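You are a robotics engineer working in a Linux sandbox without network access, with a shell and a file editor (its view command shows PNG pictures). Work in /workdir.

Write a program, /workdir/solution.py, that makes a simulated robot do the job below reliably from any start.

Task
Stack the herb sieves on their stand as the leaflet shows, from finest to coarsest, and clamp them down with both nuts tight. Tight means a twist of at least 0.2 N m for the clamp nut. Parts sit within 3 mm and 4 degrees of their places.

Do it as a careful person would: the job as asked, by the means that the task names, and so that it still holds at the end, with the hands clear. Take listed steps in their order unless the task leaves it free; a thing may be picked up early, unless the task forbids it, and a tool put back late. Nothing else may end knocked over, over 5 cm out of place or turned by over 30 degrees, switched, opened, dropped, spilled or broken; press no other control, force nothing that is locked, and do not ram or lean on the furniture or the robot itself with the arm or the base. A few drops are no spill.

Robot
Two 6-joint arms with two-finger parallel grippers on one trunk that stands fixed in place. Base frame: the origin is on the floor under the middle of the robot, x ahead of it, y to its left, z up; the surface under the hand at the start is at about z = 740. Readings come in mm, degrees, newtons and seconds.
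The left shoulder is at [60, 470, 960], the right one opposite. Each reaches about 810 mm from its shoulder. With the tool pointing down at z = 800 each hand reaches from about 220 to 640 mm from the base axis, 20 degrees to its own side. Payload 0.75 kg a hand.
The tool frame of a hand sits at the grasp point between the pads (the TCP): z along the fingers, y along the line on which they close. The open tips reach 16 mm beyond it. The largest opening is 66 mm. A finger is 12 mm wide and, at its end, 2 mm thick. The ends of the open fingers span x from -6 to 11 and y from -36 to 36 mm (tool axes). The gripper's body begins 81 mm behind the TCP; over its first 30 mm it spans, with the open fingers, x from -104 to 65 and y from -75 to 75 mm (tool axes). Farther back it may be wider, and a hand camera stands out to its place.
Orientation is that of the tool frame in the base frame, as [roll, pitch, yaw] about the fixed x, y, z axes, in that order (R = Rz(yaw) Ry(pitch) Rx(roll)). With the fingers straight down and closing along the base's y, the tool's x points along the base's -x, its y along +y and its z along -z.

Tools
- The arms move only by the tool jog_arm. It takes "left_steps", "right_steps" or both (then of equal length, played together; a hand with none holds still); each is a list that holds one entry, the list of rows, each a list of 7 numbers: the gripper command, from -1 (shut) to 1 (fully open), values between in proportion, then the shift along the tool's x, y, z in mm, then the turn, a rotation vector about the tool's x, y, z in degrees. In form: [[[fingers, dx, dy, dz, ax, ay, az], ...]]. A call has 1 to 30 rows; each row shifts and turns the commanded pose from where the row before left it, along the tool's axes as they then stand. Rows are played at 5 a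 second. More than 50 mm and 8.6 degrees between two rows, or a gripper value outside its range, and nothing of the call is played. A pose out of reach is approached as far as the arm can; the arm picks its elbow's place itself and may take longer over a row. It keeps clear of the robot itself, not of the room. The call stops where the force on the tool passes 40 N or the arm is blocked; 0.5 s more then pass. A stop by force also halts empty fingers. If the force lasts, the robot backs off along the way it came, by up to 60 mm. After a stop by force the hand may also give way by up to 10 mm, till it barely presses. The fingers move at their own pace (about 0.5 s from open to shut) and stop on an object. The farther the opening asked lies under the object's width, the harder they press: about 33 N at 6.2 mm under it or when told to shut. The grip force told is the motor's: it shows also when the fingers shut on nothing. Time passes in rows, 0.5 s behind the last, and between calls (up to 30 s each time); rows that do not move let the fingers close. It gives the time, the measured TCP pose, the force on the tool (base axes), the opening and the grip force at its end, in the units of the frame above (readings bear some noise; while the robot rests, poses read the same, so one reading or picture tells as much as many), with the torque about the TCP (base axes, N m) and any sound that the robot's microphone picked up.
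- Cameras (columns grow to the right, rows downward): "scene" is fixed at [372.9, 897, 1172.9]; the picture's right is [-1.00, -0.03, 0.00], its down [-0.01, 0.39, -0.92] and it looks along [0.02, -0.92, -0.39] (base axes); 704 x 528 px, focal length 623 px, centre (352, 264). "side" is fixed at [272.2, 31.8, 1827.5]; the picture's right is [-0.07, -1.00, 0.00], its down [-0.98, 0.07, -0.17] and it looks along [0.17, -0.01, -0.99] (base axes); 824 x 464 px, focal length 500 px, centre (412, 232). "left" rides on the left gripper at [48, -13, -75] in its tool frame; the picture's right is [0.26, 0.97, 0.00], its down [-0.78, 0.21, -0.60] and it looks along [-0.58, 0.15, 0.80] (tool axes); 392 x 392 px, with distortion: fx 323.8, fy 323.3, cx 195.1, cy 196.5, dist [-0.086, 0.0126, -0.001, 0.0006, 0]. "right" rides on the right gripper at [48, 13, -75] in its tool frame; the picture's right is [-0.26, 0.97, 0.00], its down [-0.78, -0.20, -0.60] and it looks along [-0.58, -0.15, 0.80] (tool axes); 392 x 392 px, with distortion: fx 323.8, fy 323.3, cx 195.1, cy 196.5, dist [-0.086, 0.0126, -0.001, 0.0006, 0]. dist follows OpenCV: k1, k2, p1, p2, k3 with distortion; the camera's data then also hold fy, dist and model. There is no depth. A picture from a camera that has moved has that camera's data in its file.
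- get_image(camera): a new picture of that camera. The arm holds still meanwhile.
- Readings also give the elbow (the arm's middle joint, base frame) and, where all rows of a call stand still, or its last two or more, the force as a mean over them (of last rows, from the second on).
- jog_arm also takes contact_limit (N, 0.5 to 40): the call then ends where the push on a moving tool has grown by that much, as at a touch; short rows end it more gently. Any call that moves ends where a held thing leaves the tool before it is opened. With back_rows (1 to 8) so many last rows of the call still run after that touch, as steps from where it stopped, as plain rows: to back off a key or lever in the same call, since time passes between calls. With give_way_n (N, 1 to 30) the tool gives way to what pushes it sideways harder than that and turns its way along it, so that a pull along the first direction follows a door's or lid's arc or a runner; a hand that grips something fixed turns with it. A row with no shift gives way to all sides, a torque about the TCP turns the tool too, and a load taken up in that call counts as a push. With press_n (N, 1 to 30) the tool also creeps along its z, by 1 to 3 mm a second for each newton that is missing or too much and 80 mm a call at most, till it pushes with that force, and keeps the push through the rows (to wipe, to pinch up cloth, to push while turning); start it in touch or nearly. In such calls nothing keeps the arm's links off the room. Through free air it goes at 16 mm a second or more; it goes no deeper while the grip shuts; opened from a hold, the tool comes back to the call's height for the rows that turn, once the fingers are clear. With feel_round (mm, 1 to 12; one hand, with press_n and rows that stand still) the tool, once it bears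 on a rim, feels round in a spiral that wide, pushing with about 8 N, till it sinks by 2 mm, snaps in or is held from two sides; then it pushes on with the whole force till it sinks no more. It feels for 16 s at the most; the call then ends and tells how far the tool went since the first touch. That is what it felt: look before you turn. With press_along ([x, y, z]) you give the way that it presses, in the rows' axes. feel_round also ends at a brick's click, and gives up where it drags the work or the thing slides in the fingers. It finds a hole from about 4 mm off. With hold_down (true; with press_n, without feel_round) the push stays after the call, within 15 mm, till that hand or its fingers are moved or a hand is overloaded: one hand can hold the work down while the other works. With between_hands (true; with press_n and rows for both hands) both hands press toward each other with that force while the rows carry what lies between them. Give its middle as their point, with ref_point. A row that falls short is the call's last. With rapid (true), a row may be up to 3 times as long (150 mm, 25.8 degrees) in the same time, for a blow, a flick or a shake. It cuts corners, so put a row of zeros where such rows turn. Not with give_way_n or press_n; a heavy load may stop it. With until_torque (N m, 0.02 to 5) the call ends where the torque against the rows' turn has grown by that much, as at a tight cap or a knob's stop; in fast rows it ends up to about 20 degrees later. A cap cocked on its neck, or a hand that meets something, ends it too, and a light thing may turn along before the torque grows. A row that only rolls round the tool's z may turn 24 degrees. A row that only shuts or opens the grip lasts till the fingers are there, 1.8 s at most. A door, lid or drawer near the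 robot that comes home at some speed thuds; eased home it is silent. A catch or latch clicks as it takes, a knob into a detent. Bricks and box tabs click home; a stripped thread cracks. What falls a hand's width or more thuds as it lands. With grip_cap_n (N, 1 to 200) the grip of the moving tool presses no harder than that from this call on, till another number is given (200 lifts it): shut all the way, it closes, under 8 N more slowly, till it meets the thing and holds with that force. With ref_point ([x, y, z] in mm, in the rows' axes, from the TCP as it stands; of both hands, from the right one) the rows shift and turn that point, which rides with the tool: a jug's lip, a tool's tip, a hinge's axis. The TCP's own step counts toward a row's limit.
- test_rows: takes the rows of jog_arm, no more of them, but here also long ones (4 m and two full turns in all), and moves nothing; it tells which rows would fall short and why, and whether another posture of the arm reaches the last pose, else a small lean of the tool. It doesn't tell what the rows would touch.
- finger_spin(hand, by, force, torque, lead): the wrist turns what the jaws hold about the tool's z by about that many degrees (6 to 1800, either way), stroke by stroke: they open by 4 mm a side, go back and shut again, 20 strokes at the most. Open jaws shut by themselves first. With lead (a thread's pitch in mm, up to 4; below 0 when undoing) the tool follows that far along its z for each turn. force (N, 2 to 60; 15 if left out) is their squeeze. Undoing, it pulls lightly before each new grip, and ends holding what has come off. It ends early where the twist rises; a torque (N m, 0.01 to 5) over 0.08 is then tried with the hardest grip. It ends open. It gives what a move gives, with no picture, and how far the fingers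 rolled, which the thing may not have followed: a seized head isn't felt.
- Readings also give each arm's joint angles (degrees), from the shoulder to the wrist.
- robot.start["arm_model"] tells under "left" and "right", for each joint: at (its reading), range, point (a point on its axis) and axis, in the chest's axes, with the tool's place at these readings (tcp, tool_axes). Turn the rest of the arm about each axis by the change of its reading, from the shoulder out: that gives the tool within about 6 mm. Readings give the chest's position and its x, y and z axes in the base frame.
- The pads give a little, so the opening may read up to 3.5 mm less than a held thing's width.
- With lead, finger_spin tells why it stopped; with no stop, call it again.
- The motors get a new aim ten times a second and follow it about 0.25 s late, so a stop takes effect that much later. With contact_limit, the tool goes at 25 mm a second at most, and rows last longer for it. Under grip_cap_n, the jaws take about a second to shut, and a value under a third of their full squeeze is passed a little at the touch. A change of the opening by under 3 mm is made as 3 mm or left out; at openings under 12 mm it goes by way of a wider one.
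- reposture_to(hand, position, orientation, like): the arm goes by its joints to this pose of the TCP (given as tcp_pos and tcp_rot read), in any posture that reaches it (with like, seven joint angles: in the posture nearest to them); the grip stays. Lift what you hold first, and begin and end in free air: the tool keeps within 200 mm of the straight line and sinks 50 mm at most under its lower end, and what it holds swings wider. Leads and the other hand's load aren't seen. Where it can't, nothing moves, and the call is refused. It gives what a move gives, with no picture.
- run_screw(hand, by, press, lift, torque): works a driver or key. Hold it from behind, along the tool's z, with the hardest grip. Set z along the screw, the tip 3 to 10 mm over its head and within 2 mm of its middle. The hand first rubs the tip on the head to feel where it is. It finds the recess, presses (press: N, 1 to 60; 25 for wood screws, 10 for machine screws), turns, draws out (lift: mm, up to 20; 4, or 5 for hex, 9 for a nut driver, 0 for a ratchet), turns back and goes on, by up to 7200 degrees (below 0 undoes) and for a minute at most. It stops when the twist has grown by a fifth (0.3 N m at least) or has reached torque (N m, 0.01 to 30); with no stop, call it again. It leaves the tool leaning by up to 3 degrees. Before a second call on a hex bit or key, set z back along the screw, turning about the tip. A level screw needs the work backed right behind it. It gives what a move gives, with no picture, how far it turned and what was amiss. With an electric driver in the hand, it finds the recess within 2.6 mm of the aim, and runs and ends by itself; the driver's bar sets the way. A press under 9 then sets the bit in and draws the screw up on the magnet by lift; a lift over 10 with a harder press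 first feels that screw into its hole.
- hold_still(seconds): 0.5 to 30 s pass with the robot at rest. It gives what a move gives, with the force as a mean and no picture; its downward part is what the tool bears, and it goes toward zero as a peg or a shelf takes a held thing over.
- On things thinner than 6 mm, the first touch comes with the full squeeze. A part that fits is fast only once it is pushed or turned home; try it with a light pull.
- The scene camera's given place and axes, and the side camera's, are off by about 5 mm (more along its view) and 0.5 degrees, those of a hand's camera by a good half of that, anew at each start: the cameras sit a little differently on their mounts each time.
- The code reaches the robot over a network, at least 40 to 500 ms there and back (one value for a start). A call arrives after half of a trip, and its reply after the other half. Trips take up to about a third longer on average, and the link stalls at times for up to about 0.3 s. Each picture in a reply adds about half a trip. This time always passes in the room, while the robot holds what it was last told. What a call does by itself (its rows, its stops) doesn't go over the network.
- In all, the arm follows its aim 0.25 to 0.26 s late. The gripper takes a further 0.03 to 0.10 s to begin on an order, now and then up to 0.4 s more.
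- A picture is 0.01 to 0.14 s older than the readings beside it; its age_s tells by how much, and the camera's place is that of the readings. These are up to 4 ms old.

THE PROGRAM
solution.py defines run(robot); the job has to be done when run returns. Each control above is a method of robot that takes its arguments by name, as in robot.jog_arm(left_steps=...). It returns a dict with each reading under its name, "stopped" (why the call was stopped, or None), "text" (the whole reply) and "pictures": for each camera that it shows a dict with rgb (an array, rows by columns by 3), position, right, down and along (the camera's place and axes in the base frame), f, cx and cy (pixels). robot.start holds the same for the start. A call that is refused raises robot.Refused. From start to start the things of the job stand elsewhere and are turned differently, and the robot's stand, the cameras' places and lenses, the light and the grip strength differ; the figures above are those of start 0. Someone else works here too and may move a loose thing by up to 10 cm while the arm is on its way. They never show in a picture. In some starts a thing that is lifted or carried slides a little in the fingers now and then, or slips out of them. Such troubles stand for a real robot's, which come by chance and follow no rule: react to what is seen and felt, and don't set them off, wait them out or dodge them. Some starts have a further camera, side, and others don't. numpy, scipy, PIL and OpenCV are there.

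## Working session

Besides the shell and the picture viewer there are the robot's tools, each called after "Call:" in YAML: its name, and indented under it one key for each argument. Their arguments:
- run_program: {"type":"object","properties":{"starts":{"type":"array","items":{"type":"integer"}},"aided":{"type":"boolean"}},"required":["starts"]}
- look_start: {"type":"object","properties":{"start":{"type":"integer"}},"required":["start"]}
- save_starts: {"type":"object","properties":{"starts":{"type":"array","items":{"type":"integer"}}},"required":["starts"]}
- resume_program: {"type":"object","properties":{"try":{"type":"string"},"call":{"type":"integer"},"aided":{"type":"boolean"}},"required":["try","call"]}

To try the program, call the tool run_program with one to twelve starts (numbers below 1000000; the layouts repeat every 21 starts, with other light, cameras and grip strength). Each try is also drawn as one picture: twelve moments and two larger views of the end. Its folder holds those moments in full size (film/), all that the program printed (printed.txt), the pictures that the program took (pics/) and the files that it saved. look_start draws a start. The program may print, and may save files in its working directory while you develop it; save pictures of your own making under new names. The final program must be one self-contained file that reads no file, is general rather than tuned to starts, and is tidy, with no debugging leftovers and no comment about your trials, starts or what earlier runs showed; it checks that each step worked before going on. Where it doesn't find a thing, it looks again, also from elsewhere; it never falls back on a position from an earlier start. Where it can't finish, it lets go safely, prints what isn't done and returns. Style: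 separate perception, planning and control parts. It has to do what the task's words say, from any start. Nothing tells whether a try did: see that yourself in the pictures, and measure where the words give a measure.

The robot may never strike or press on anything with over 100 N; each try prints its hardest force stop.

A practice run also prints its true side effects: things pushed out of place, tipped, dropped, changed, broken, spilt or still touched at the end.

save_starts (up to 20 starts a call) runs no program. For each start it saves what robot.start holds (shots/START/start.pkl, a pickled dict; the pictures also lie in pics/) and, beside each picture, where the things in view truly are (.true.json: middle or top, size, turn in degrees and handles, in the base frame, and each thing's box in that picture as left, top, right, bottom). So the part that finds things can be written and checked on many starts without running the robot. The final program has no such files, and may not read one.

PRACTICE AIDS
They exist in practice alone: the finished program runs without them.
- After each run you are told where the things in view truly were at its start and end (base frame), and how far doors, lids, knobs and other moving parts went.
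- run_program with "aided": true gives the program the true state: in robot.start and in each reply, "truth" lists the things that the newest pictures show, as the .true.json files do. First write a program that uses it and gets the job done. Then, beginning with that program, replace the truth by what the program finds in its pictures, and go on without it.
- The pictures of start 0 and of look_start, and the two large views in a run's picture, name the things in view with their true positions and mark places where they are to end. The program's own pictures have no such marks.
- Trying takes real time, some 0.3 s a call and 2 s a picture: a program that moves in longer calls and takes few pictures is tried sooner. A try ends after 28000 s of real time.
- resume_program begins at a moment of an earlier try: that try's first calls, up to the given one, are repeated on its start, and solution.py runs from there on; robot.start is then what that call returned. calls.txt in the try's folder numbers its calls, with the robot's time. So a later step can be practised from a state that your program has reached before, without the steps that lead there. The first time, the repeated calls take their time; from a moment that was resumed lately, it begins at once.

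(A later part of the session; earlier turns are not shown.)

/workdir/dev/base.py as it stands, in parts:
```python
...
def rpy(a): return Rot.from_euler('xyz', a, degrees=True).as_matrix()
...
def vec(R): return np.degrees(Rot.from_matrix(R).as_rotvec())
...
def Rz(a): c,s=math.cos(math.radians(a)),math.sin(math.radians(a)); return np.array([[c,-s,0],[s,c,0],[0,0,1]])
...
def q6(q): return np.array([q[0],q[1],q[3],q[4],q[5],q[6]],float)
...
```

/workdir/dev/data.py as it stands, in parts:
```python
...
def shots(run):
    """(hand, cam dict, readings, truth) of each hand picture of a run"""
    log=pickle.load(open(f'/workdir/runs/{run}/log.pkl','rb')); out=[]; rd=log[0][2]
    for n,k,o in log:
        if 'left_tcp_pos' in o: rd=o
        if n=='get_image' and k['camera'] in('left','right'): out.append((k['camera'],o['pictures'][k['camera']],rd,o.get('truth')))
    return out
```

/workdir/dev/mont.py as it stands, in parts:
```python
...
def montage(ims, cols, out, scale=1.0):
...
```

View /workdir/v/a.png

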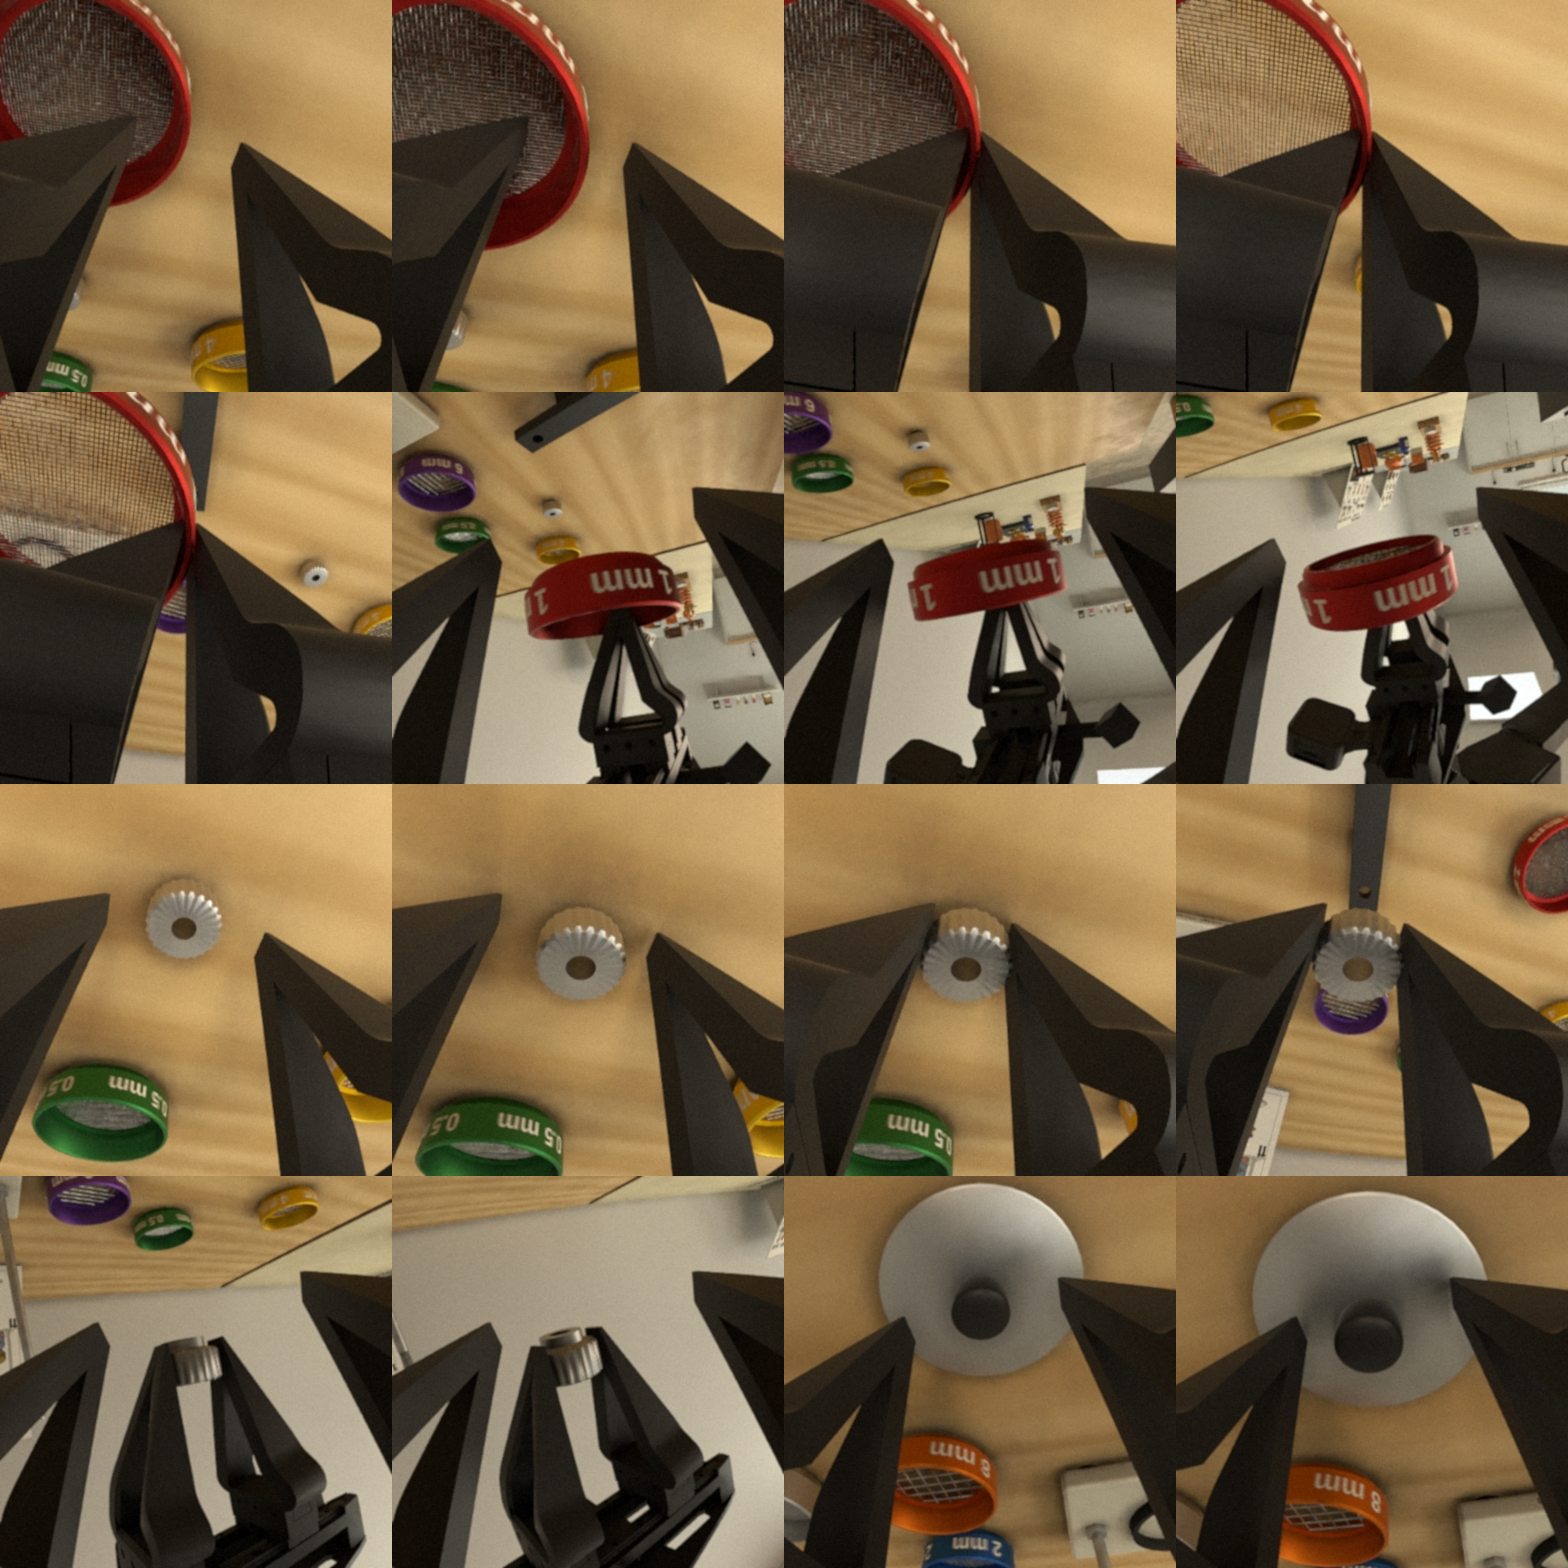

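```bash
cd /workdir && cat > dev/see.py <<'E'
from base import *
from scipy import ndimage
def pose(R=np.eye(3),p=(0,0,0)):
    T=np.eye(4); T[:3,:3]=R; T[:3,3]=p; return T
def rod(w):
    return cv2.Rodrigues(np.radians(np.asarray(w,float)))[0]
def nudge(x): return pose(rod(x[3:6]),x[:3])
def inv(T): return pose(T[:3,:3].T,-T[:3,:3].T@T[:3,3])
def app(T,P): return P@T[:3,:3].T+T[:3,3]
def ramp(x,a,b): return np.clip((x-a)/(b-a),0,1)
HUES={'red':(-9,22,.55),'orange':(-55,14,.75),'yellow':(-84,12,.68),'green':(-140,35,.3),'blue':(140,35,.28),'purple':(52,35,.28)}
def chroma(rgb):
    L=np.log(cv2.GaussianBlur(rgb.astype(np.float32),(0,0),.9)+4)
    return L[...,0]-L[...,1],L[...,2]-L[...,1],L.max(-1)
def wood_of(pics):
    H=0
    for p in pics:
        a,b,v=chroma(p['rgb']); m=v>np.log(60)
        H=H+np.histogram2d(a[m],b[m],[np.arange(.08,.42,.01),np.arange(-.66,-.25,.01)])[0]
    i,j=np.unravel_index(ndimage.gaussian_filter(H,1.5).argmax(),H.shape)
    return .085+i*.01,-.655+j*.01
class View:
    def __init__(s,d,wood):
        u,_,v=np.linalg.svd(np.array([d['right'],d['down'],d['along']],float).T); s.T=pose(u@v,d['position'])
        s.f=np.array([d['f'],d.get('fy',d['f'])]); s.c=np.array([d['cx'],d['cy']])+PIX; s.k=np.array(d.get('dist',np.zeros(5)),float)
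        s.raw=d['rgb']; s.rgb=cv2.GaussianBlur(d['rgb'].astype(np.float32),(0,0),.6); s.h,s.w=s.rgb.shape[:2]
        a,b,v=chroma(d['rgb']); s.a=a-wood[0]+.18; s.b=b-wood[1]-.35; s.v=v; s.maps={}
        w=np.hypot(s.a-.18,s.b+.35)<.1
        s.level=np.median(v[w]) if w.sum()>500 else np.log(150)
    def map(s,n):
        if n not in s.maps:
            sat=np.hypot(s.a,s.b); lit=ramp(s.v-s.level,-1.15,-.75)
            if n=='dark': m=(1-lit)*ramp(sat,.55,.35)
            elif n=='grey': m=lit*ramp(sat,.27,.15)
            elif n=='wood': m=ramp(np.hypot(s.a-.2,(s.b+.39)*.7),.2,.11)*ramp(s.v-s.level,-1.5,-1.1)
            else:
                h,w,lo=HUES[n]; off=np.abs((np.degrees(np.arctan2(s.b,s.a))-h+180)%360-180)
                m=ramp(off,w+4,w-4)*ramp(sat,lo-.1,lo+.1)*ramp(s.v,np.log(14),np.log(24))
            s.maps[n]=m.astype(np.float32)
        return s.maps[n]
    def px(s,Q):
        z=np.maximum(Q[...,2],1.); x=Q[...,0]/z; y=Q[...,1]/z; r=np.minimum(x*x+y*y,2.0); k1,k2,p1,p2,k3=s.k
        g=1+r*(k1+r*(k2+r*k3))
        return np.stack([x*g+2*p1*x*y+p2*(r+2*x*x),y*g+p1*(r+2*y*y)+2*p2*x*y],-1)*s.f+s.c
    def inside(s,uv,m=2): return (uv[...,0]>m)&(uv[...,1]>m)&(uv[...,0]<s.w-1-m)&(uv[...,1]<s.h-1-m)
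PIX=0
def sample(img,uv):
    sh=uv.shape[:-1]; q=np.clip(uv,-1e4,1e4).astype(np.float32).reshape(-1,sh[-1],2)
    o=cv2.remap(img,q,None,cv2.INTER_LINEAR,borderMode=cv2.BORDER_REPLICATE)
    return o.reshape(sh+img.shape[2:])
# an outline is (points, tangents, outward directions, class inside)
def circle(r,z,n=72):
    a=(np.arange(n)+.5)*2*np.pi/n; U=np.c_[np.cos(a),np.sin(a),np.zeros(n)]
    return U*r+[0,0,z],np.c_[-U[:,1],U[:,0],U[:,2]],U
def turned(rings,cls,n=72):
    """silhouette of a convex solid of revolution"""
    def f(eye):
        P,T,N=[],[],[]
        for r,z in rings:
            p,t,u=circle(r,z,n); m=np.cross(t,p-eye); m/=np.linalg.norm(m,axis=1)[:,None]; m*=np.sign((m*u).sum(1))[:,None]
            ok=np.ones(n,bool)
            for r2,z2 in rings: ok&=(m*u).sum(1)*(r2-r)+m[:,2]*(z2-z)<1e-6
            P.append(p[ok]); T.append(t[ok]); N.append(m[ok])
        return [(np.vstack(P),np.vstack(T),np.vstack(N),cls)]
    return f
def disc(r,z,cls,n=72,sign=1):
    def f(eye):
        p,t,u=circle(r,z,n); return [(p,t,u*sign,cls)]
    return f
def block(size,mid,cls,step=5.):
    h=np.array(size)/2; E=np.eye(3)
    def f(eye):
        P,T,N=[],[],[]; e=eye-mid
        for i in range(3):
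            j,k=(i+1)%3,(i+2)%3
            for a in(-1,1):
                for b in(-1,1):
                    if (a*e[j]>h[j])!=(b*e[k]>h[k]):
                        n=max(2,int(size[i]/step)); t=((np.arange(n)+.5)/n*2-1)*(h[i]-1)
                        P.append(mid+a*h[j]*E[j]+b*h[k]*E[k]+t[:,None]*E[i]); T.append(np.tile(E[i],(n,1))); N.append(np.tile(a*E[j]+b*E[k],(n,1)))
        return [(np.vstack(P),np.vstack(T),np.vstack(N),cls)]
    return f
def join(*fs): return lambda eye:[o for f in fs for o in f(eye)]
def outline(view,shape,C):
    """C: object in camera. gives points, pixels, outward normals, class"""
    eye=inv(C)[:3,3]; out=[]
    for P,T,N,cls in shape(eye):
        m=np.cross(T,P-eye); m*=(np.sign((m*N).sum(1))/np.linalg.norm(m,axis=1))[:,None]
        Q=app(C,P); uv=view.px(Q); t=view.px(app(C,P+.1*T))-uv; n=np.c_[-t[:,1],t[:,0]]; n/=np.linalg.norm(n,axis=1)[:,None]+1e-12
        n*=np.sign((n*(view.px(app(C,P+.1*m))-uv)).sum(1))[:,None]
        ok=view.inside(uv)&(Q[:,2]>15)
        if ok.any(): out.append((P[ok],uv[ok],n[ok],cls))
    return out
def match(view,shape,C,width):
    out=[]; d=np.arange(-width-2.5,width+2.51,.5)
    for P,uv,n,cls in outline(view,shape,C):
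        q=uv[:,None]+n[:,None]*d[:,None]; c=sample(view.rgb,q); m=sample(view.map(cls),q)
        g=np.linalg.norm(c[:,2:]-c[:,:-2],axis=2)[:,3:-3]
        mid=g[:,1:-1]; peak=(mid>=g[:,:-2])&(mid>g[:,2:])
        fits=(m[:,:-10]+m[:,2:-8])/2*(1-(m[:,10:]+m[:,8:-2])/2)
        if cls!='dark': fits*=1-sample(view.map('dark'),q)[:,10:]*DARKOUT
        sc=peak*ramp(mid,2,8)*np.sqrt(mid)*fits*np.exp(-.5*(d[5:-5]/width)**2); j=sc.argmax(1); i=np.arange(len(j))
        l,c0,r=g[i,j],g[i,j+1],g[i,j+2]; e=d[5:-5][j]+.25*(l-r)/np.minimum(l-2*c0+r,-1e-6)
        ok=(sc[i,j]>0)&(fits[i,j]>.2); at=uv+n*e[:,None]; ok&=view.inside(at)
        out.append((P[ok],at[ok],n[ok],fits[i,j][ok],len(P)))
    if not out: return None
    return [np.concatenate([o[k] for o in out]) for k in range(4)]+[sum(o[4] for o in out)]
DARKOUT=1
def fit(x0,sig,terms,widths=(8,4,2.5,1.5),x=None,noise=.5):
    """terms: (view, shape, x->object in camera)"""
    x0=np.array(x0,float); x=x0.copy() if x is None else np.array(x,float); W=np.diag(1/np.array(sig,float)**2); H=W; info=[]
    for w in widths:
        M=[(v,f,match(v,sh,f(x),w)) for v,sh,f in terms]; live=[(v,f,m) for v,f,m in M if m is not None and len(m[0])]
        if not live: return x,W,[(0,0,0)]*len(terms)
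        res=lambda x:np.concatenate([((v.px(app(f(x),m[0]))-m[1])*m[2]).sum(1) for v,f,m in live]); q=np.concatenate([m[3] for _,_,m in live])
        r=res(x); J=np.array([(res(x+d)-r)/.01 for d in np.eye(len(x))*.01]).T; dx=np.zeros(len(x))
        for c in (w,w*.6,w*.4,w*.3):
            k=q/(1+((r+J@dx)/max(c,.5))**2)**2/noise**2; H=J.T@(J*k[:,None])+W; dx=-np.linalg.solve(H,J.T@(k*r)+W@(x-x0))
        x=x+dx
    for v,f,m in M:
        if m is None or not len(m[0]): info.append((0,0 if m is None else m[4],0)); continue
        r=((v.px(app(f(x),m[0]))-m[1])*m[2]).sum(1); g=np.abs(r)<1; info.append((int(g.sum()),m[4],float(np.sqrt((r[g]**2).mean())) if g.any() else 0))
    return x,H,info
def draw(view,items,scale=2,width=None):
    im=cv2.resize(view.raw[...,::-1],None,fx=scale,fy=scale,interpolation=cv2.INTER_CUBIC)
    for sh,C in items:
        for P,uv,n,cls in outline(view,sh,C):
            for u in uv: cv2.circle(im,tuple(int(v) for v in((u+.5)*scale-.5)*16),12,(255,255,0),-1,cv2.LINE_AA,4)
        if width:
            m=match(view,sh,C,width)
            if m is not None:
                for u in m[1]: cv2.circle(im,tuple(int(v) for v in((u+.5)*scale-.5)*16),12,(255,0,255),-1,cv2.LINE_AA,4)
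    return im
def shape_of(name):
    if name.endswith(' sieve'): return turned([(40,26),(40,6),(36.5,0)],name.split()[0])
    if name=='catch pan': return disc(40,26,'grey')
    if name=='sieve lid': return disc(39.5,8.5,'grey')
    if name=='clamp nut': return disc(12.3,18,'grey',24)
    if name=='clamp bar': return block((160,24,12),np.array([0,0,25.]),'dark')
    if name=='sieve stand': return join(block((164,110,14),np.array([0,0,7.]),'grey'),turned([(42,14),(42,20)],'dark'))
def placed(t): return pose(Rz(t['yaw']),[*t['centre'][:2],740])
E
cat > dev/a1.py <<'E'
from see import *; from data import shots; from mont import montage; import sys
def campose(v,truth):
    its=[(shape_of(t['name']),placed(t)) for t in truth if t['name']!='leaflet' and t['tilt']<1 and t['foot_top_z'][0]<742]
    best=(-1e9,None)
    for roll in np.arange(-6,6.1,2):
        T=v.T@nudge([0,0,0,0,0,roll]); S=np.zeros((41,41)); g=np.stack(np.meshgrid(*[np.arange(-60,61,3.)]*2),-1)
        for sh,W in its:
            for P,uv,n,cls in outline(v,sh,inv(T)@W):
                m=v.map(cls); uv,n=uv[::2],n[::2]
                S+=(sample(m,g[:,:,None]+uv-4*n)*(1-sample(m,g[:,:,None]+uv+4*n))).sum(-1)*(1 if cls in HUES else .5)
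        i=np.unravel_index(S.argmax(),S.shape)
        if S[i]>best[0]: best=(S[i],[0,0,0,np.degrees(g[i][1]/v.f[0]),-np.degrees(g[i][0]/v.f[0]),roll])
    terms=[(v,sh,lambda x,W=W:inv(v.T@nudge(x))@W) for sh,W in its]
    x,H,info=fit(np.zeros(6),[15,15,15,5,5,5],terms,(14,10,8,5,3,2,1.5),best[1])
    return x,H,info,its
if __name__=='__main__':
  for run in sys.argv[1:]:
    S=shots(run); wood={h:wood_of([p for k,p,_,_ in S if k==h]) for h in('left','right')}; out=[]; ims=[]; known={}
    for h,p,rd,truth in S:
        v=View(p,wood[h]); x,H,info,its=campose(v,truth); n=sum(i[0] for i in info); N=sum(i[1] for i in info)
        out.append(dict(h=h,rd={k:rd[k] for k in rd if k not in('pictures','truth')},T=v.T,x=x,H=H,n=n,N=N,parts=sum(i[0]>15 for i in info),rms=np.mean([i[2] for i in info if i[0]>10] or [9])))
        ims.append(draw(v,[(sh,inv(v.T@nudge(x))@W) for sh,W in its],2))
    pickle.dump(out,open(f'/workdir/v/{run}.pkl','wb')); montage(ims[:6],3,f'/workdir/v/{run}.png',.7)
    print(run,wood,[(o['n'],o['N'],round(o['rms'],2)) for o in out[:10]])
E
cd dev && time python3 a1.py 007_start4 007_start9 007_start11 007_start2
```

```text
007_start4 {'left': (np.float64(0.255), np.float64(-0.47500000000000003)), 'right': (np.float64(0.22500000000000003), np.float64(-0.44500000000000006))} [(376, 551, np.float64(0.45)), (177, 339, np.float64(0.37)), (125, 191, np.float64(0.41)), (184, 381, np.float64(0.45)), (314, 494, np.float64(0.4)), (305, 496, np.float64(0.44)), (290, 488, np.float64(0.48)), (293, 498, np.float64(0.5)), (162, 266, np.float64(0.38)), (218, 394, np.float64(0.49))]
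007_start9 {'left': (np.float64(0.175), np.float64(-0.36500000000000005)), 'right': (np.float64(0.195), np.float64(-0.375))} [(318, 661, np.float64(0.48)), (261, 860, np.float64(0.52)), (175, 338, np.float64(0.5)), (97, 203, np.float64(0.42)), (243, 595, np.float64(0.52)), (175, 378, np.float64(0.42)), (165, 368, np.float64(0.43)), (171, 371, np.float64(0.45)), (78, 140, np.float64(0.31)), (190, 504, np.float64(0.48))]
007_start11 {'left': (np.float64(0.275), np.float64(-0.43500000000000005)), 'right': (np.float64(0.165), np.float64(-0.42500000000000004))} [(236, 573, np.float64(0.47)), (183, 488, np.float64(0.56)), (294, 628, np.float64(0.46)), (222, 508, np.float64(0.47)), (117, 244, np.float64(0.45)), (143, 266, np.float64(0.43)), (120, 232, np.float64(0.42)), (126, 261, np.float64(0.43)), (70, 125, np.float64(0.36)), (74, 147, np.float64(0.34))]
007_start2 {'left': (np.float64(0.185), np.float64(-0.41500000000000004)), 'right': (np.float64(0.20500000000000002), np.float64(-0.43500000000000005))} [(167, 472, np.float64(0.47)), (164, 344, np.float64(0.41)), (310, 570, np.float64(0.47)), (164, 534, np.float64(0.39)), (63, 163, np.float64(0.47)), (121, 198, np.float64(0.28)), (106, 172, np.float64(0.29)), (134, 214, np.float64(0.29)), (91, 168, np.float64(0.42)), (183, 369, np.float64(0.45))]
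real	1m45.399s
user	1m43.505s
sys	0m0.599s
```

View /workdir/v/007_start4.png

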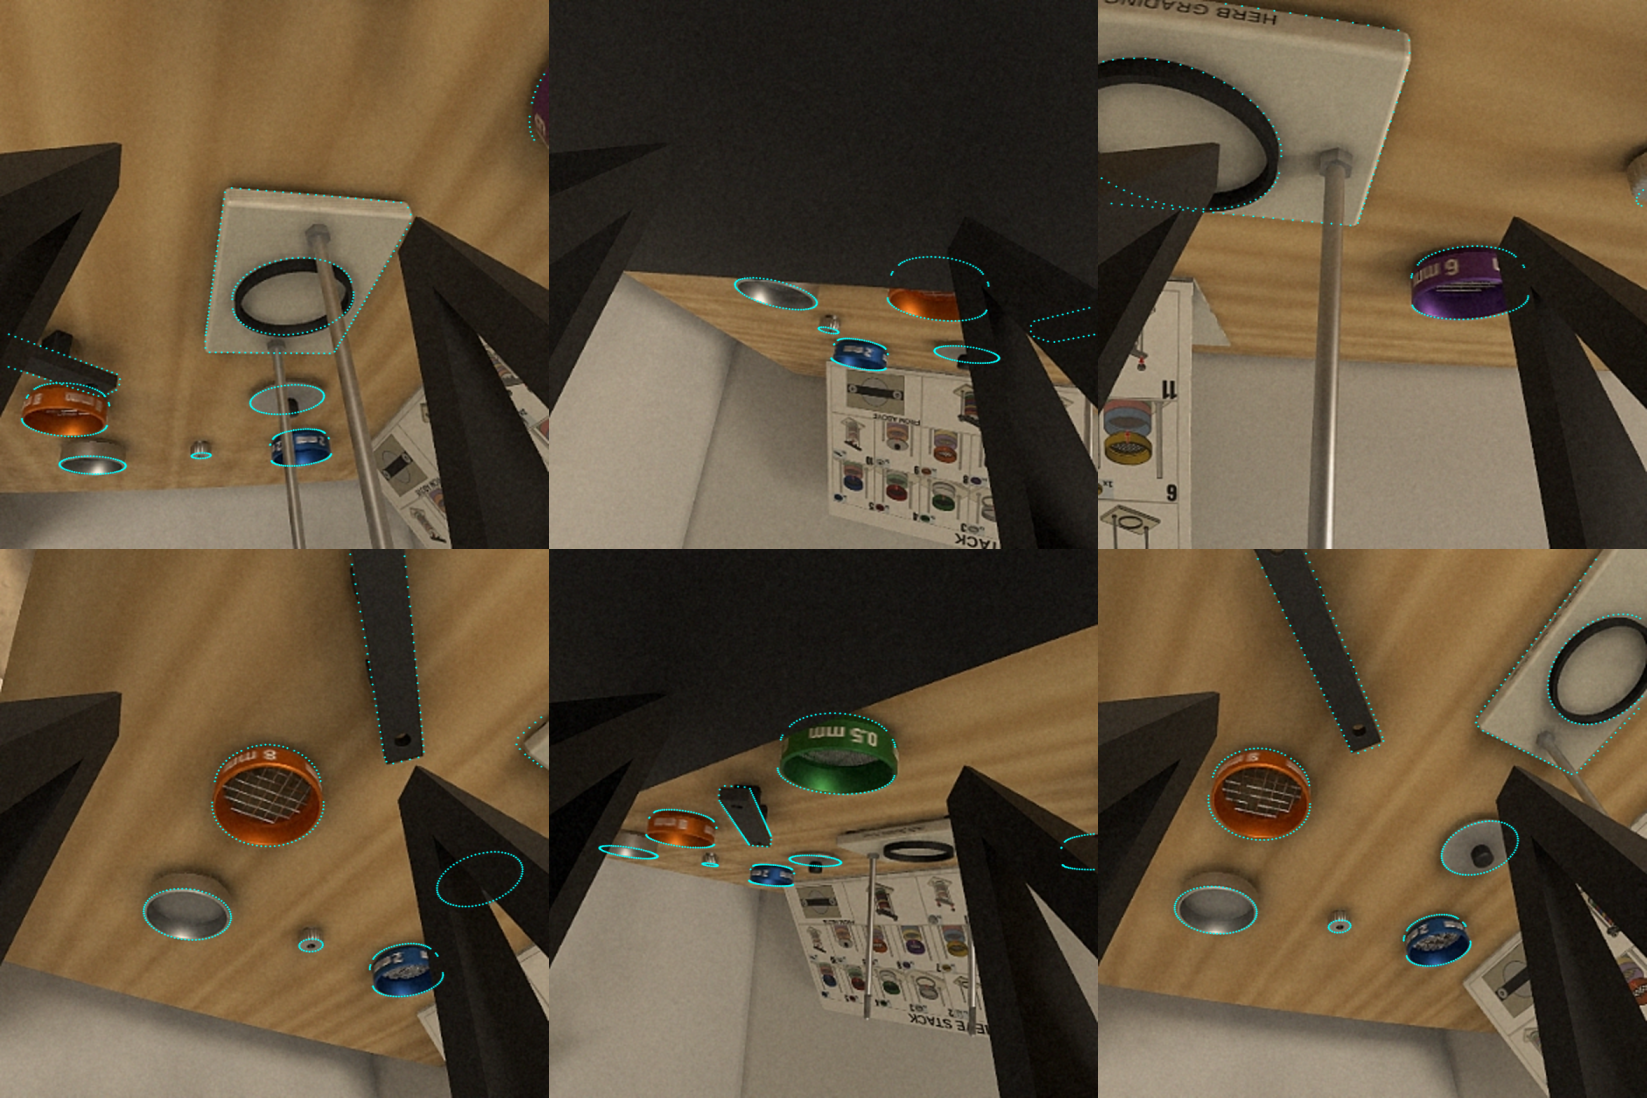

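```bash
cd /workdir && cat > dev/a2.py <<'E'
from see import *; from data import shots; from mont import montage; import sys, see
D=dict(sr=39.,st=26.,sb=6.,kr=36.,kb=0.,pr=39.,pt=26.,lr=39.,lt=8.5,nr=12.3,nt=18.,bl=80.,bw=12.,bb=19.,bt=31.,ql=82.,qw=55.,qw2=-55.,qb=0.,qt=14.,rr=41.,rb=14.,rt=20.,bias_c=0.,bias_g=0.,bias_d=0.,foc=0.)
import os
if os.path.exists('/workdir/v/D.pkl'): D.update(pickle.load(open('/workdir/v/D.pkl','rb')))
K=list(D)
def shp(n):
    if n.endswith(' sieve'): return turned([(D['sr'],D['st']),(D['sr'],D['sb']),(D['kr'],D['kb'])],n.split()[0])
    if n=='catch pan': return disc(D['pr'],D['pt'],'grey')
    if n=='sieve lid': return disc(D['lr'],D['lt'],'grey')
    if n=='clamp nut': return disc(D['nr'],D['nt'],'grey',24)
    if n=='clamp bar': return block((2*D['bl'],2*D['bw'],D['bt']-D['bb']),np.array([0,0,(D['bt']+D['bb'])/2]),'dark')
    if n=='plate': return block((2*D['ql'],D['qw']-D['qw2'],D['qt']-D['qb']),np.array([0,(D['qw']+D['qw2'])/2,(D['qt']+D['qb'])/2]),'grey')
    if n=='ring': return turned([(D['rr'],D['rb']),(D['rr'],D['rt'])],'dark')
def dP(n,P):
    G=np.zeros((len(K),len(P),3)); r=np.hypot(P[:,0],P[:,1]); U=np.c_[P[:,:2]/r[:,None],0*r]; ez=np.array([0,0,1.]); e=np.eye(3)
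    eq=lambda a,b:(np.abs(a-b)<1e-4)[:,None]
    rs={'sieve':(['sr','kr'],['st','sb','kb']),'pan':(['pr'],['pt']),'lid':(['lr'],['lt']),'nut':(['nr'],['nt']),'ring':(['rr'],['rb','rt']),'bar':([],['bb','bt']),'plate':([],['qb','qt'])}[n.split()[-1]]
    for k in rs[0]: G[K.index(k)]=U*eq(r,D[k])
    for k in rs[1]: G[K.index(k)]=ez*eq(P[:,2],D[k])
    if n=='clamp bar':
        G[K.index('bl')]=e[0]*np.sign(P[:,:1])*eq(abs(P[:,0]),D['bl']); G[K.index('bw')]=e[1]*np.sign(P[:,1:2])*eq(abs(P[:,1]),D['bw'])
    if n=='plate':
        G[K.index('ql')]=e[0]*np.sign(P[:,:1])*eq(abs(P[:,0]),D['ql']); G[K.index('qw')]=e[1]*eq(P[:,1],D['qw']); G[K.index('qw2')]=e[1]*eq(P[:,1],D['qw2'])
    return G
runs=sys.argv[1:]; V=[]; OB={}
for run in runs:
    S=shots(run); wood={h:wood_of([p for k,p,_,_ in S if k==h]) for h in('left','right')}; O=pickle.load(open(f'/workdir/v/{run}.pkl','rb'))
    for (h,p,rd,truth),o in zip(S,O):
        its=[]
        for t in truth:
            if t['name']!='leaflet' and t['tilt']<1 and t['foot_top_z'][0]<742:
                key=(run,t['name'],*t['centre'],t['yaw']); OB.setdefault(key,[len(OB),np.zeros(3),placed(t)])
                its+=[(n,key) for n in(['plate','ring'] if t['name']=='sieve stand' else [t['name']])]
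        if o['n']>100 and o['parts']>=2: V.append((View(p,wood[h]),o,its))
NG=len(K)+3*len(OB); print(len(V),NG)
for it,w in enumerate((3,2,2,1.5,1.5)):
    A=np.zeros((NG,NG)); b=np.zeros(NG); keep=[]; st={}
    for v,o,its in V:
        R=[];JC=[];JG=[];Q=[]
        for n,key in its:
            i,y,W=OB[key]; f=lambda x,y:inv(v.T@nudge(x))@W@nudge([y[0],y[1],0,0,0,y[2]]); x=o['x']; C=f(x,y); m=match(v,shp(n),C,w)
            if m is None or len(m[0])<8 or np.linalg.norm(C[:3,3])>520: continue
            res=lambda C,P=m[0]:(((v.px(app(C,P))-v.c)*(1+D['foc']/100)+v.c-m[1])*m[2]).sum(1)
            r=res(C); kb='bias_c' if n.endswith(' sieve') else 'bias_d' if n in('ring','clamp bar') else 'bias_g'
            JC.append(np.array([(res(f(x+d,y))-r)*100 for d in np.eye(6)*.01]).T); G=np.zeros((len(r),NG))
            for k,g in enumerate(dP(n,m[0])):
                if g.any(): G[:,k]=(res(C,m[0]+.01*g)-r)*100
            G[:,K.index(kb)]=1; G[:,K.index('foc')]=((m[1]-v.c)*m[2]).sum(1)/100
            G[:,len(K)+3*i:len(K)+3*i+3]=np.array([(res(f(x,y+d))-r)*100 for d in np.eye(3)*.01]).T
            r=r+D[kb]; R.append(r); JG.append(G); Q.append(m[3]/(1+(r/(w*.4))**2)**2); st.setdefault(n,[]).extend(r)
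        if not R: continue
        r=np.concatenate(R); Jc=np.vstack(JC); Jg=np.vstack(JG); q=np.concatenate(Q)/.5**2; Wp=np.diag(1/np.array([30,30,30,10,10,10.])**2)
        H=Jc.T@(Jc*q[:,None])+Wp; B=Jc.T@(Jg*q[:,None]); g=Jc.T@(q*r)+Wp@o['x']; Hi=np.linalg.inv(H)
        A+=Jg.T@(Jg*q[:,None])-B.T@Hi@B; b+=Jg.T@(q*r)-B.T@Hi@g; keep.append((o,Hi,B,g)); o['H']=H; o['good']=1
    pr=np.r_[np.ones(len(K))*1,np.ones(3*len(OB))*1/.1**2]; A+=np.diag(pr); b[len(K):]+=pr[len(K):]*np.concatenate([v[1] for v in OB.values()])
    d=-np.linalg.solve(A,b)
    for o,Hi,B,g in keep: o['x']=o['x']-Hi@(g+B@d)
    for k,e in zip(K,d): D[k]+=e
    for v in OB.values(): v[1]+=d[len(K)+3*v[0]:][:3]
    print({k:round(float(D[k]),2) for k in K})
print({n:(len(r),round(float(np.median(r)),2),round(float(np.median(np.abs(r))),2)) for n,r in st.items()})
pickle.dump(D,open('/workdir/v/D.pkl','wb'))
for run in runs: pickle.dump([o for v,o,its in V if its[0][1][0]==run and o.get('good')],open(f'/workdir/v/{run}_b.pkl','wb'))
E
cd dev && time python3 a2.py 007_start4 007_start9 007_start11 007_start2
```

```text
162 231
{'sr': 39.18, 'st': 24.67, 'sb': 6.06, 'kr': 35.28, 'kb': -1.1, 'pr': 38.95, 'pt': 24.46, 'lr': 39.19, 'lt': 7.92, 'nr': 12.31, 'nt': 16.46, 'bl': 80.05, 'bw': 12.13, 'bb': 18.69, 'bt': 29.71, 'ql': 81.38, 'qw': 54.14, 'qw2': -54.36, 'qb': 2.22, 'qt': 14.89, 'rr': 40.73, 'rb': 15.42, 'rt': 22.98, 'bias_c': -0.31, 'bias_g': 0.25, 'bias_d': -0.22, 'foc': 0.36}
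{'sr': 39.22, 'st': 24.18, 'sb': 5.92, 'kr': 34.7, 'kb': -1.59, 'pr': 38.95, 'pt': 23.97, 'lr': 39.2, 'lt': 7.68, 'nr': 12.37, 'nt': 16.0, 'bl': 80.03, 'bw': 12.1, 'bb': 18.59, 'bt': 29.39, 'ql': 81.33, 'qw': 54.06, 'qw2': -54.31, 'qb': 3.11, 'qt': 15.16, 'rr': 40.64, 'rb': 16.08, 'rt': 23.84, 'bias_c': -0.32, 'bias_g': 0.28, 'bias_d': -0.23, 'foc': 0.34}
{'sr': 39.23, 'st': 23.97, 'sb': 5.79, 'kr': 34.23, 'kb': -1.88, 'pr': 38.97, 'pt': 23.74, 'lr': 39.22, 'lt': 7.57, 'nr': 12.42, 'nt': 15.8, 'bl': 79.97, 'bw': 12.06, 'bb': 18.58, 'bt': 29.3, 'ql': 81.32, 'qw': 54.03, 'qw2': -54.31, 'qb': 3.58, 'qt': 15.31, 'rr': 40.6, 'rb': 16.44, 'rt': 24.14, 'bias_c': -0.3, 'bias_g': 0.28, 'bias_d': -0.22, 'foc': 0.3}
{'sr': 39.24, 'st': 23.89, 'sb': 5.65, 'kr': 33.92, 'kb': -2.04, 'pr': 38.98, 'pt': 23.68, 'lr': 39.23, 'lt': 7.57, 'nr': 12.45, 'nt': 15.75, 'bl': 79.95, 'bw': 12.03, 'bb': 18.61, 'bt': 29.31, 'ql': 81.34, 'qw': 54.03, 'qw2': -54.34, 'qb': 3.77, 'qt': 15.36, 'rr': 40.57, 'rb': 16.55, 'rt': 24.25, 'bias_c': -0.28, 'bias_g': 0.28, 'bias_d': -0.2, 'foc': 0.29}
{'sr': 39.25, 'st': 23.84, 'sb': 5.5, 'kr': 33.69, 'kb': -2.15, 'pr': 38.99, 'pt': 23.64, 'lr': 39.24, 'lt': 7.58, 'nr': 12.48, 'nt': 15.74, 'bl': 79.95, 'bw': 12.02, 'bb': 18.65, 'bt': 29.33, 'ql': 81.35, 'qw': 54.03, 'qw2': -54.36, 'qb': 3.89, 'qt': 15.39, 'rr': 40.55, 'rb': 16.62, 'rt': 24.31, 'bias_c': -0.27, 'bias_g': 0.27, 'bias_d': -0.2, 'foc': 0.28}
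{'orange sieve': (4258, -0.02, 0.33), 'sieve lid': (3078, -0.01, 0.16), 'clamp bar': (3269, -0.01, 0.15), 'plate': (6219, 0.0, 0.2), 'ring': (5062, -0.0, 0.13), 'catch pan': (3235, 0.03, 0.23), 'purple sieve': (2636, -0.03, 0.18), 'clamp nut': (1041, -0.02, 0.32), 'green sieve': (1771, 0.03, 0.28), 'blue sieve': (2031, 0.03, 0.17), 'red sieve': (1568, 0.03, 0.2), 'yellow sieve': (967, 0.1, 0.4)}
real	0m44.835s
user	1m3.688s
sys	0m4.476s
```

```bash
cd /workdir && cat > dev/a3.py <<'E'
from see import *; import sys
def log6(T): return np.r_[T[:3,3],vec(T[:3,:3])]
def load(run,h):
    out=[]
    for o in pickle.load(open(f'/workdir/v/{run}_b.pkl','rb')):
        if o['h']!=h: continue
        rd=o['rd']; Tt=pose(rpy(rd[h+'_tcp_rot']),rd[h+'_tcp_pos']); o['Tt']=Tt; o['M']=inv(Tt)@o['T']; o['true']=o['T']@nudge(o['x'])@nudge([0]*6); o['true'][2,3]+=2.2
        o['q']=q6(rd[h+'_joint angles']); o['sd']=np.sqrt(np.diag(np.linalg.inv(o['H']))); out.append(o)
    return out
if __name__=='__main__':
  for run,h in(('007_start4','left'),('007_start9','right')):
    print(run,h)
    for o in load(run,h):
        t=o['true']@inv(o['M']); print(o['rd']['time'],o['q'].round().astype(int),'dp',t[:3,3]-o['Tt'][:3,3],'dr(world)',vec(t[:3,:3]@o['Tt'][:3,:3].T),'dr(tool)',vec(o['Tt'][:3,:3].T@t[:3,:3]),'sd',o['sd'][:3].max().round(1))
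E
cd dev && python3 a3.py
```

```text
007_start4 left
8.1 [ 25  32  79  12  61 -73] dp [ 0.7 -5.6  3.3] dr(world) [-0.5 -6.3 -1.4] dr(tool) [-5.9 -0.3  2.8] sd 0.3
12.1 [ 93  52  51 -32  66  76] dp [-29.1 -24.7  11.4] dr(world) [-3.6  0.4 -4. ] dr(tool) [ 5.  -1.2  1.7] sd 6.2
15.3 [ 47  45  67 -30  60  60] dp [ -9.8 -19.7   3.9] dr(world) [-2.4 -2.4 -4.7] dr(tool) [ 4.1 -3.1  2.7] sd 0.4
18.5 [63 46 42  0 91 -7] dp [ -8.6 -18.5   2.7] dr(world) [-4.1 -3.8 -2. ] dr(tool) [-2.2 -5.2  2. ] sd 0.7
23.5 [  70  -13  160 -100   21  115] dp [-35.7  -9.2  -4.3] dr(world) [ 0.7  4.  -5.7] dr(tool) [5.8 2.4 3. ] sd 1.6
28.5 [ 58  40  44  -5  95 -17] dp [ -5.4 -15.9   2.3] dr(world) [-3.6 -4.1 -2.6] dr(tool) [-3.  -4.8  2.1] sd 0.4
30.1 [ 58  42  43  -5  96 -17] dp [ -6.6 -16.9   2.1] dr(world) [-3.7 -3.9 -2.6] dr(tool) [-2.8 -4.8  2.1] sd 0.3
31.6 [ 58  39  46  -5  94 -17] dp [ -4.7 -16.1   2.6] dr(world) [-3.7 -4.  -2.6] dr(tool) [-2.9 -4.8  2.1] sd 0.4
36.1 [59 53 42 -4 86 -1] dp [ -6.9 -17.2   1.2] dr(world) [-3.9 -3.8 -2.7] dr(tool) [-1.5 -5.4  2.3] sd 0.2
39.4 [53 66 15 -1 79 -8] dp [ -9.3 -12.8   7.7] dr(world) [-3.2 -4.9 -2.3] dr(tool) [-2.  -5.3  2.8] sd 0.5
48.5 [  40   72   18   14   72 -114] dp [ 15.4 -29.3  34.2] dr(world) [-6.5 -7.4 -1.2] dr(tool) [-8.9  2.7  3.3] sd 0.5
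49.9 [  41   72   24   14   68 -116] dp [ 11.6 -22.6  53. ] dr(world) [ -6.8 -11.5  -0.1] dr(tool) [-11.2   6.5   3.7] sd 0.1
55.2 [  32   44   58    8   50 -145] dp [-3.4 -9.9 11.1] dr(world) [-1.2 -6.3 -1.8] dr(tool) [-2.7  5.1  3.3] sd 0.9
61.7 [  20   21   91   11   16 -175] dp [-10.7  -4.5  16.3] dr(world) [ 0.4 -7.1 -1. ] dr(tool) [-0.9  6.4  3.2] sd 1.1
62.6 [  20   20   92   14   14 -175] dp [-10.4  -3.8  16.7] dr(world) [ 0.4 -7.  -0.7] dr(tool) [-0.9  6.3  3. ] sd 1.0
63.4 [  23   20   94   16    9 -174] dp [-12.   -3.6  17.2] dr(world) [-0.  -7.1 -0.5] dr(tool) [-1.3  6.4  2.9] sd 1.1
64.3 [  22   20   94   15   10 -176] dp [-10.9  -4.4  17.7] dr(world) [ 0.1 -7.  -0.6] dr(tool) [-1.1  6.4  2.9] sd 1.0
007_start9 right
77.7 [ 43  34  88 -34  55 106] dp [ 1.8 -1.1 -1.4] dr(world) [ 0.7 -0.   1.9] dr(tool) [-1.4  0.6 -1.4] sd 0.3
81.0 [ 25  47  46   8 108  32] dp [ 3.6  2.3 -5. ] dr(world) [ 1.7 -1.   1. ] dr(tool) [-1.3 -0.9 -1.5] sd 0.7
83.5 [58  6 99  0 91 10] dp [-1.7  6.6 -3.6] dr(world) [ 1.9 -0.   1.3] dr(tool) [-0.8 -1.5 -1.5] sd 0.6
86.7 [ 13  41  49   0  91 -75] dp [-1.2  5.4 -3.9] dr(world) [ 1.4 -1.5  1.4] dr(tool) [ 1.5 -1.4 -1.5] sd 0.5
89.7 [27 40 68  3 77 10] dp [ 3.9  4.4 -3.4] dr(world) [ 1.3 -1.3  1.2] dr(tool) [-0.8 -1.6 -1.3] sd 0.4
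92.0 [ 33  35  76  24  51 -33] dp [3.1 5.2 1.1] dr(world) [ 1.1 -1.9  0.4] dr(tool) [ 0.5 -1.8 -1.1] sd 0.3
93.7 [ 32  35  76  25  51 -33] dp [3.3 5.6 1.1] dr(world) [ 1.1 -1.9  0.4] dr(tool) [ 0.5 -1.9 -1.1] sd 0.3
95.4 [ 33  34  78  24  50 -33] dp [3.2 5.3 1. ] dr(world) [ 1.1 -1.9  0.4] dr(tool) [ 0.5 -1.9 -1.1] sd 0.4
97.7 [ 13  -3 133   4  33 -17] dp [ 4.1  4.1 -0.1] dr(world) [ 0.3 -1.9  0.9] dr(tool) [ 0.3 -1.9 -1. ] sd 0.6
101.0 [ 25  44  48  16  81 -78] dp [-2.1  5.7 -1.8] dr(world) [ 1.7 -1.4  0.9] dr(tool) [ 1.4 -1.4 -1.3] sd 0.4
105.3 [48 47 37 -2 95 67] dp [ 3.7  3.1 -2.6] dr(world) [ 1.2 -0.9  1.6] dr(tool) [-1.4 -0.4 -1.5] sd 0.5
110.2 [37 35 56 -2 87 64] dp [ 4.1  1.4 -3. ] dr(world) [ 1.  -1.1  1.6] dr(tool) [-1.5 -0.5 -1.5] sd 0.7
113.1 [ -2  -2 110   1  72 -48] dp [ 3.5  6.  -3.8] dr(world) [ 0.5 -2.1  1.4] dr(tool) [ 1.1 -1.8 -1.4] sd 1.0
114.8 [ -2  -2 110   1  72 -48] dp [ 3.3  4.9 -3.9] dr(world) [ 0.7 -1.9  1.3] dr(tool) [ 0.8 -1.9 -1.4] sd 0.7
116.5 [ -2  -3 111   1  72 -48] dp [ 3.4  6.  -3.8] dr(world) [ 0.5 -2.   1.4] dr(tool) [ 1.  -1.7 -1.4] sd 1.0
121.0 [69 48 44  0 86 15] dp [-5.5  3.2  0.8] dr(world) [2.3 0.1 1.5] dr(tool) [-1.5 -1.8 -1.4] sd 1.1
124.5 [ 20  51  28 -10 110 -54] dp [-0.4  4.7 -5.4] dr(world) [ 1.5 -1.2  1.7] dr(tool) [ 1.  -1.8 -1.6] sd 0.6
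137.3 [48 39 61 -3 80 45] dp [ 3.   4.3 -2.2] dr(world) [ 1.4 -0.8  1.4] dr(tool) [-1.4 -0.9 -1.4] sd 0.3
139.6 [ 12   8 121  14  36 -18] dp [5.4 2.3 0.1] dr(world) [ 0.1 -2.   0.7] dr(tool) [ 0.3 -1.8 -1. ] sd 0.4
141.3 [ 11   8 121  14  36 -18] dp [5.3 2.4 0.2] dr(world) [ 0.2 -2.   0.7] dr(tool) [ 0.3 -1.8 -1. ] sd 0.4
143.0 [ 11   7 122  14  35 -19] dp [5.5 2.2 0.2] dr(world) [ 0.1 -2.   0.8] dr(tool) [ 0.3 -1.8 -1.1] sd 0.4
145.5 [57 20 84 -8 70 54] dp [ 1.9  5.  -2. ] dr(world) [ 1.3 -0.8  1.6] dr(tool) [-1.5 -0.9 -1.4] sd 0.5
150.7 [ 60  -5 142  -6  18  33] dp [0.5 5.9 1.8] dr(world) [ 1.3 -1.1  1. ] dr(tool) [-0.9 -1.4 -1. ] sd 0.5
152.4 [ 66  26 104 -45  34  70] dp [-1.8  5.8 -0.5] dr(world) [0.6 0.2 1.8] dr(tool) [-1.5 -0.3 -1.2] sd 0.4
```

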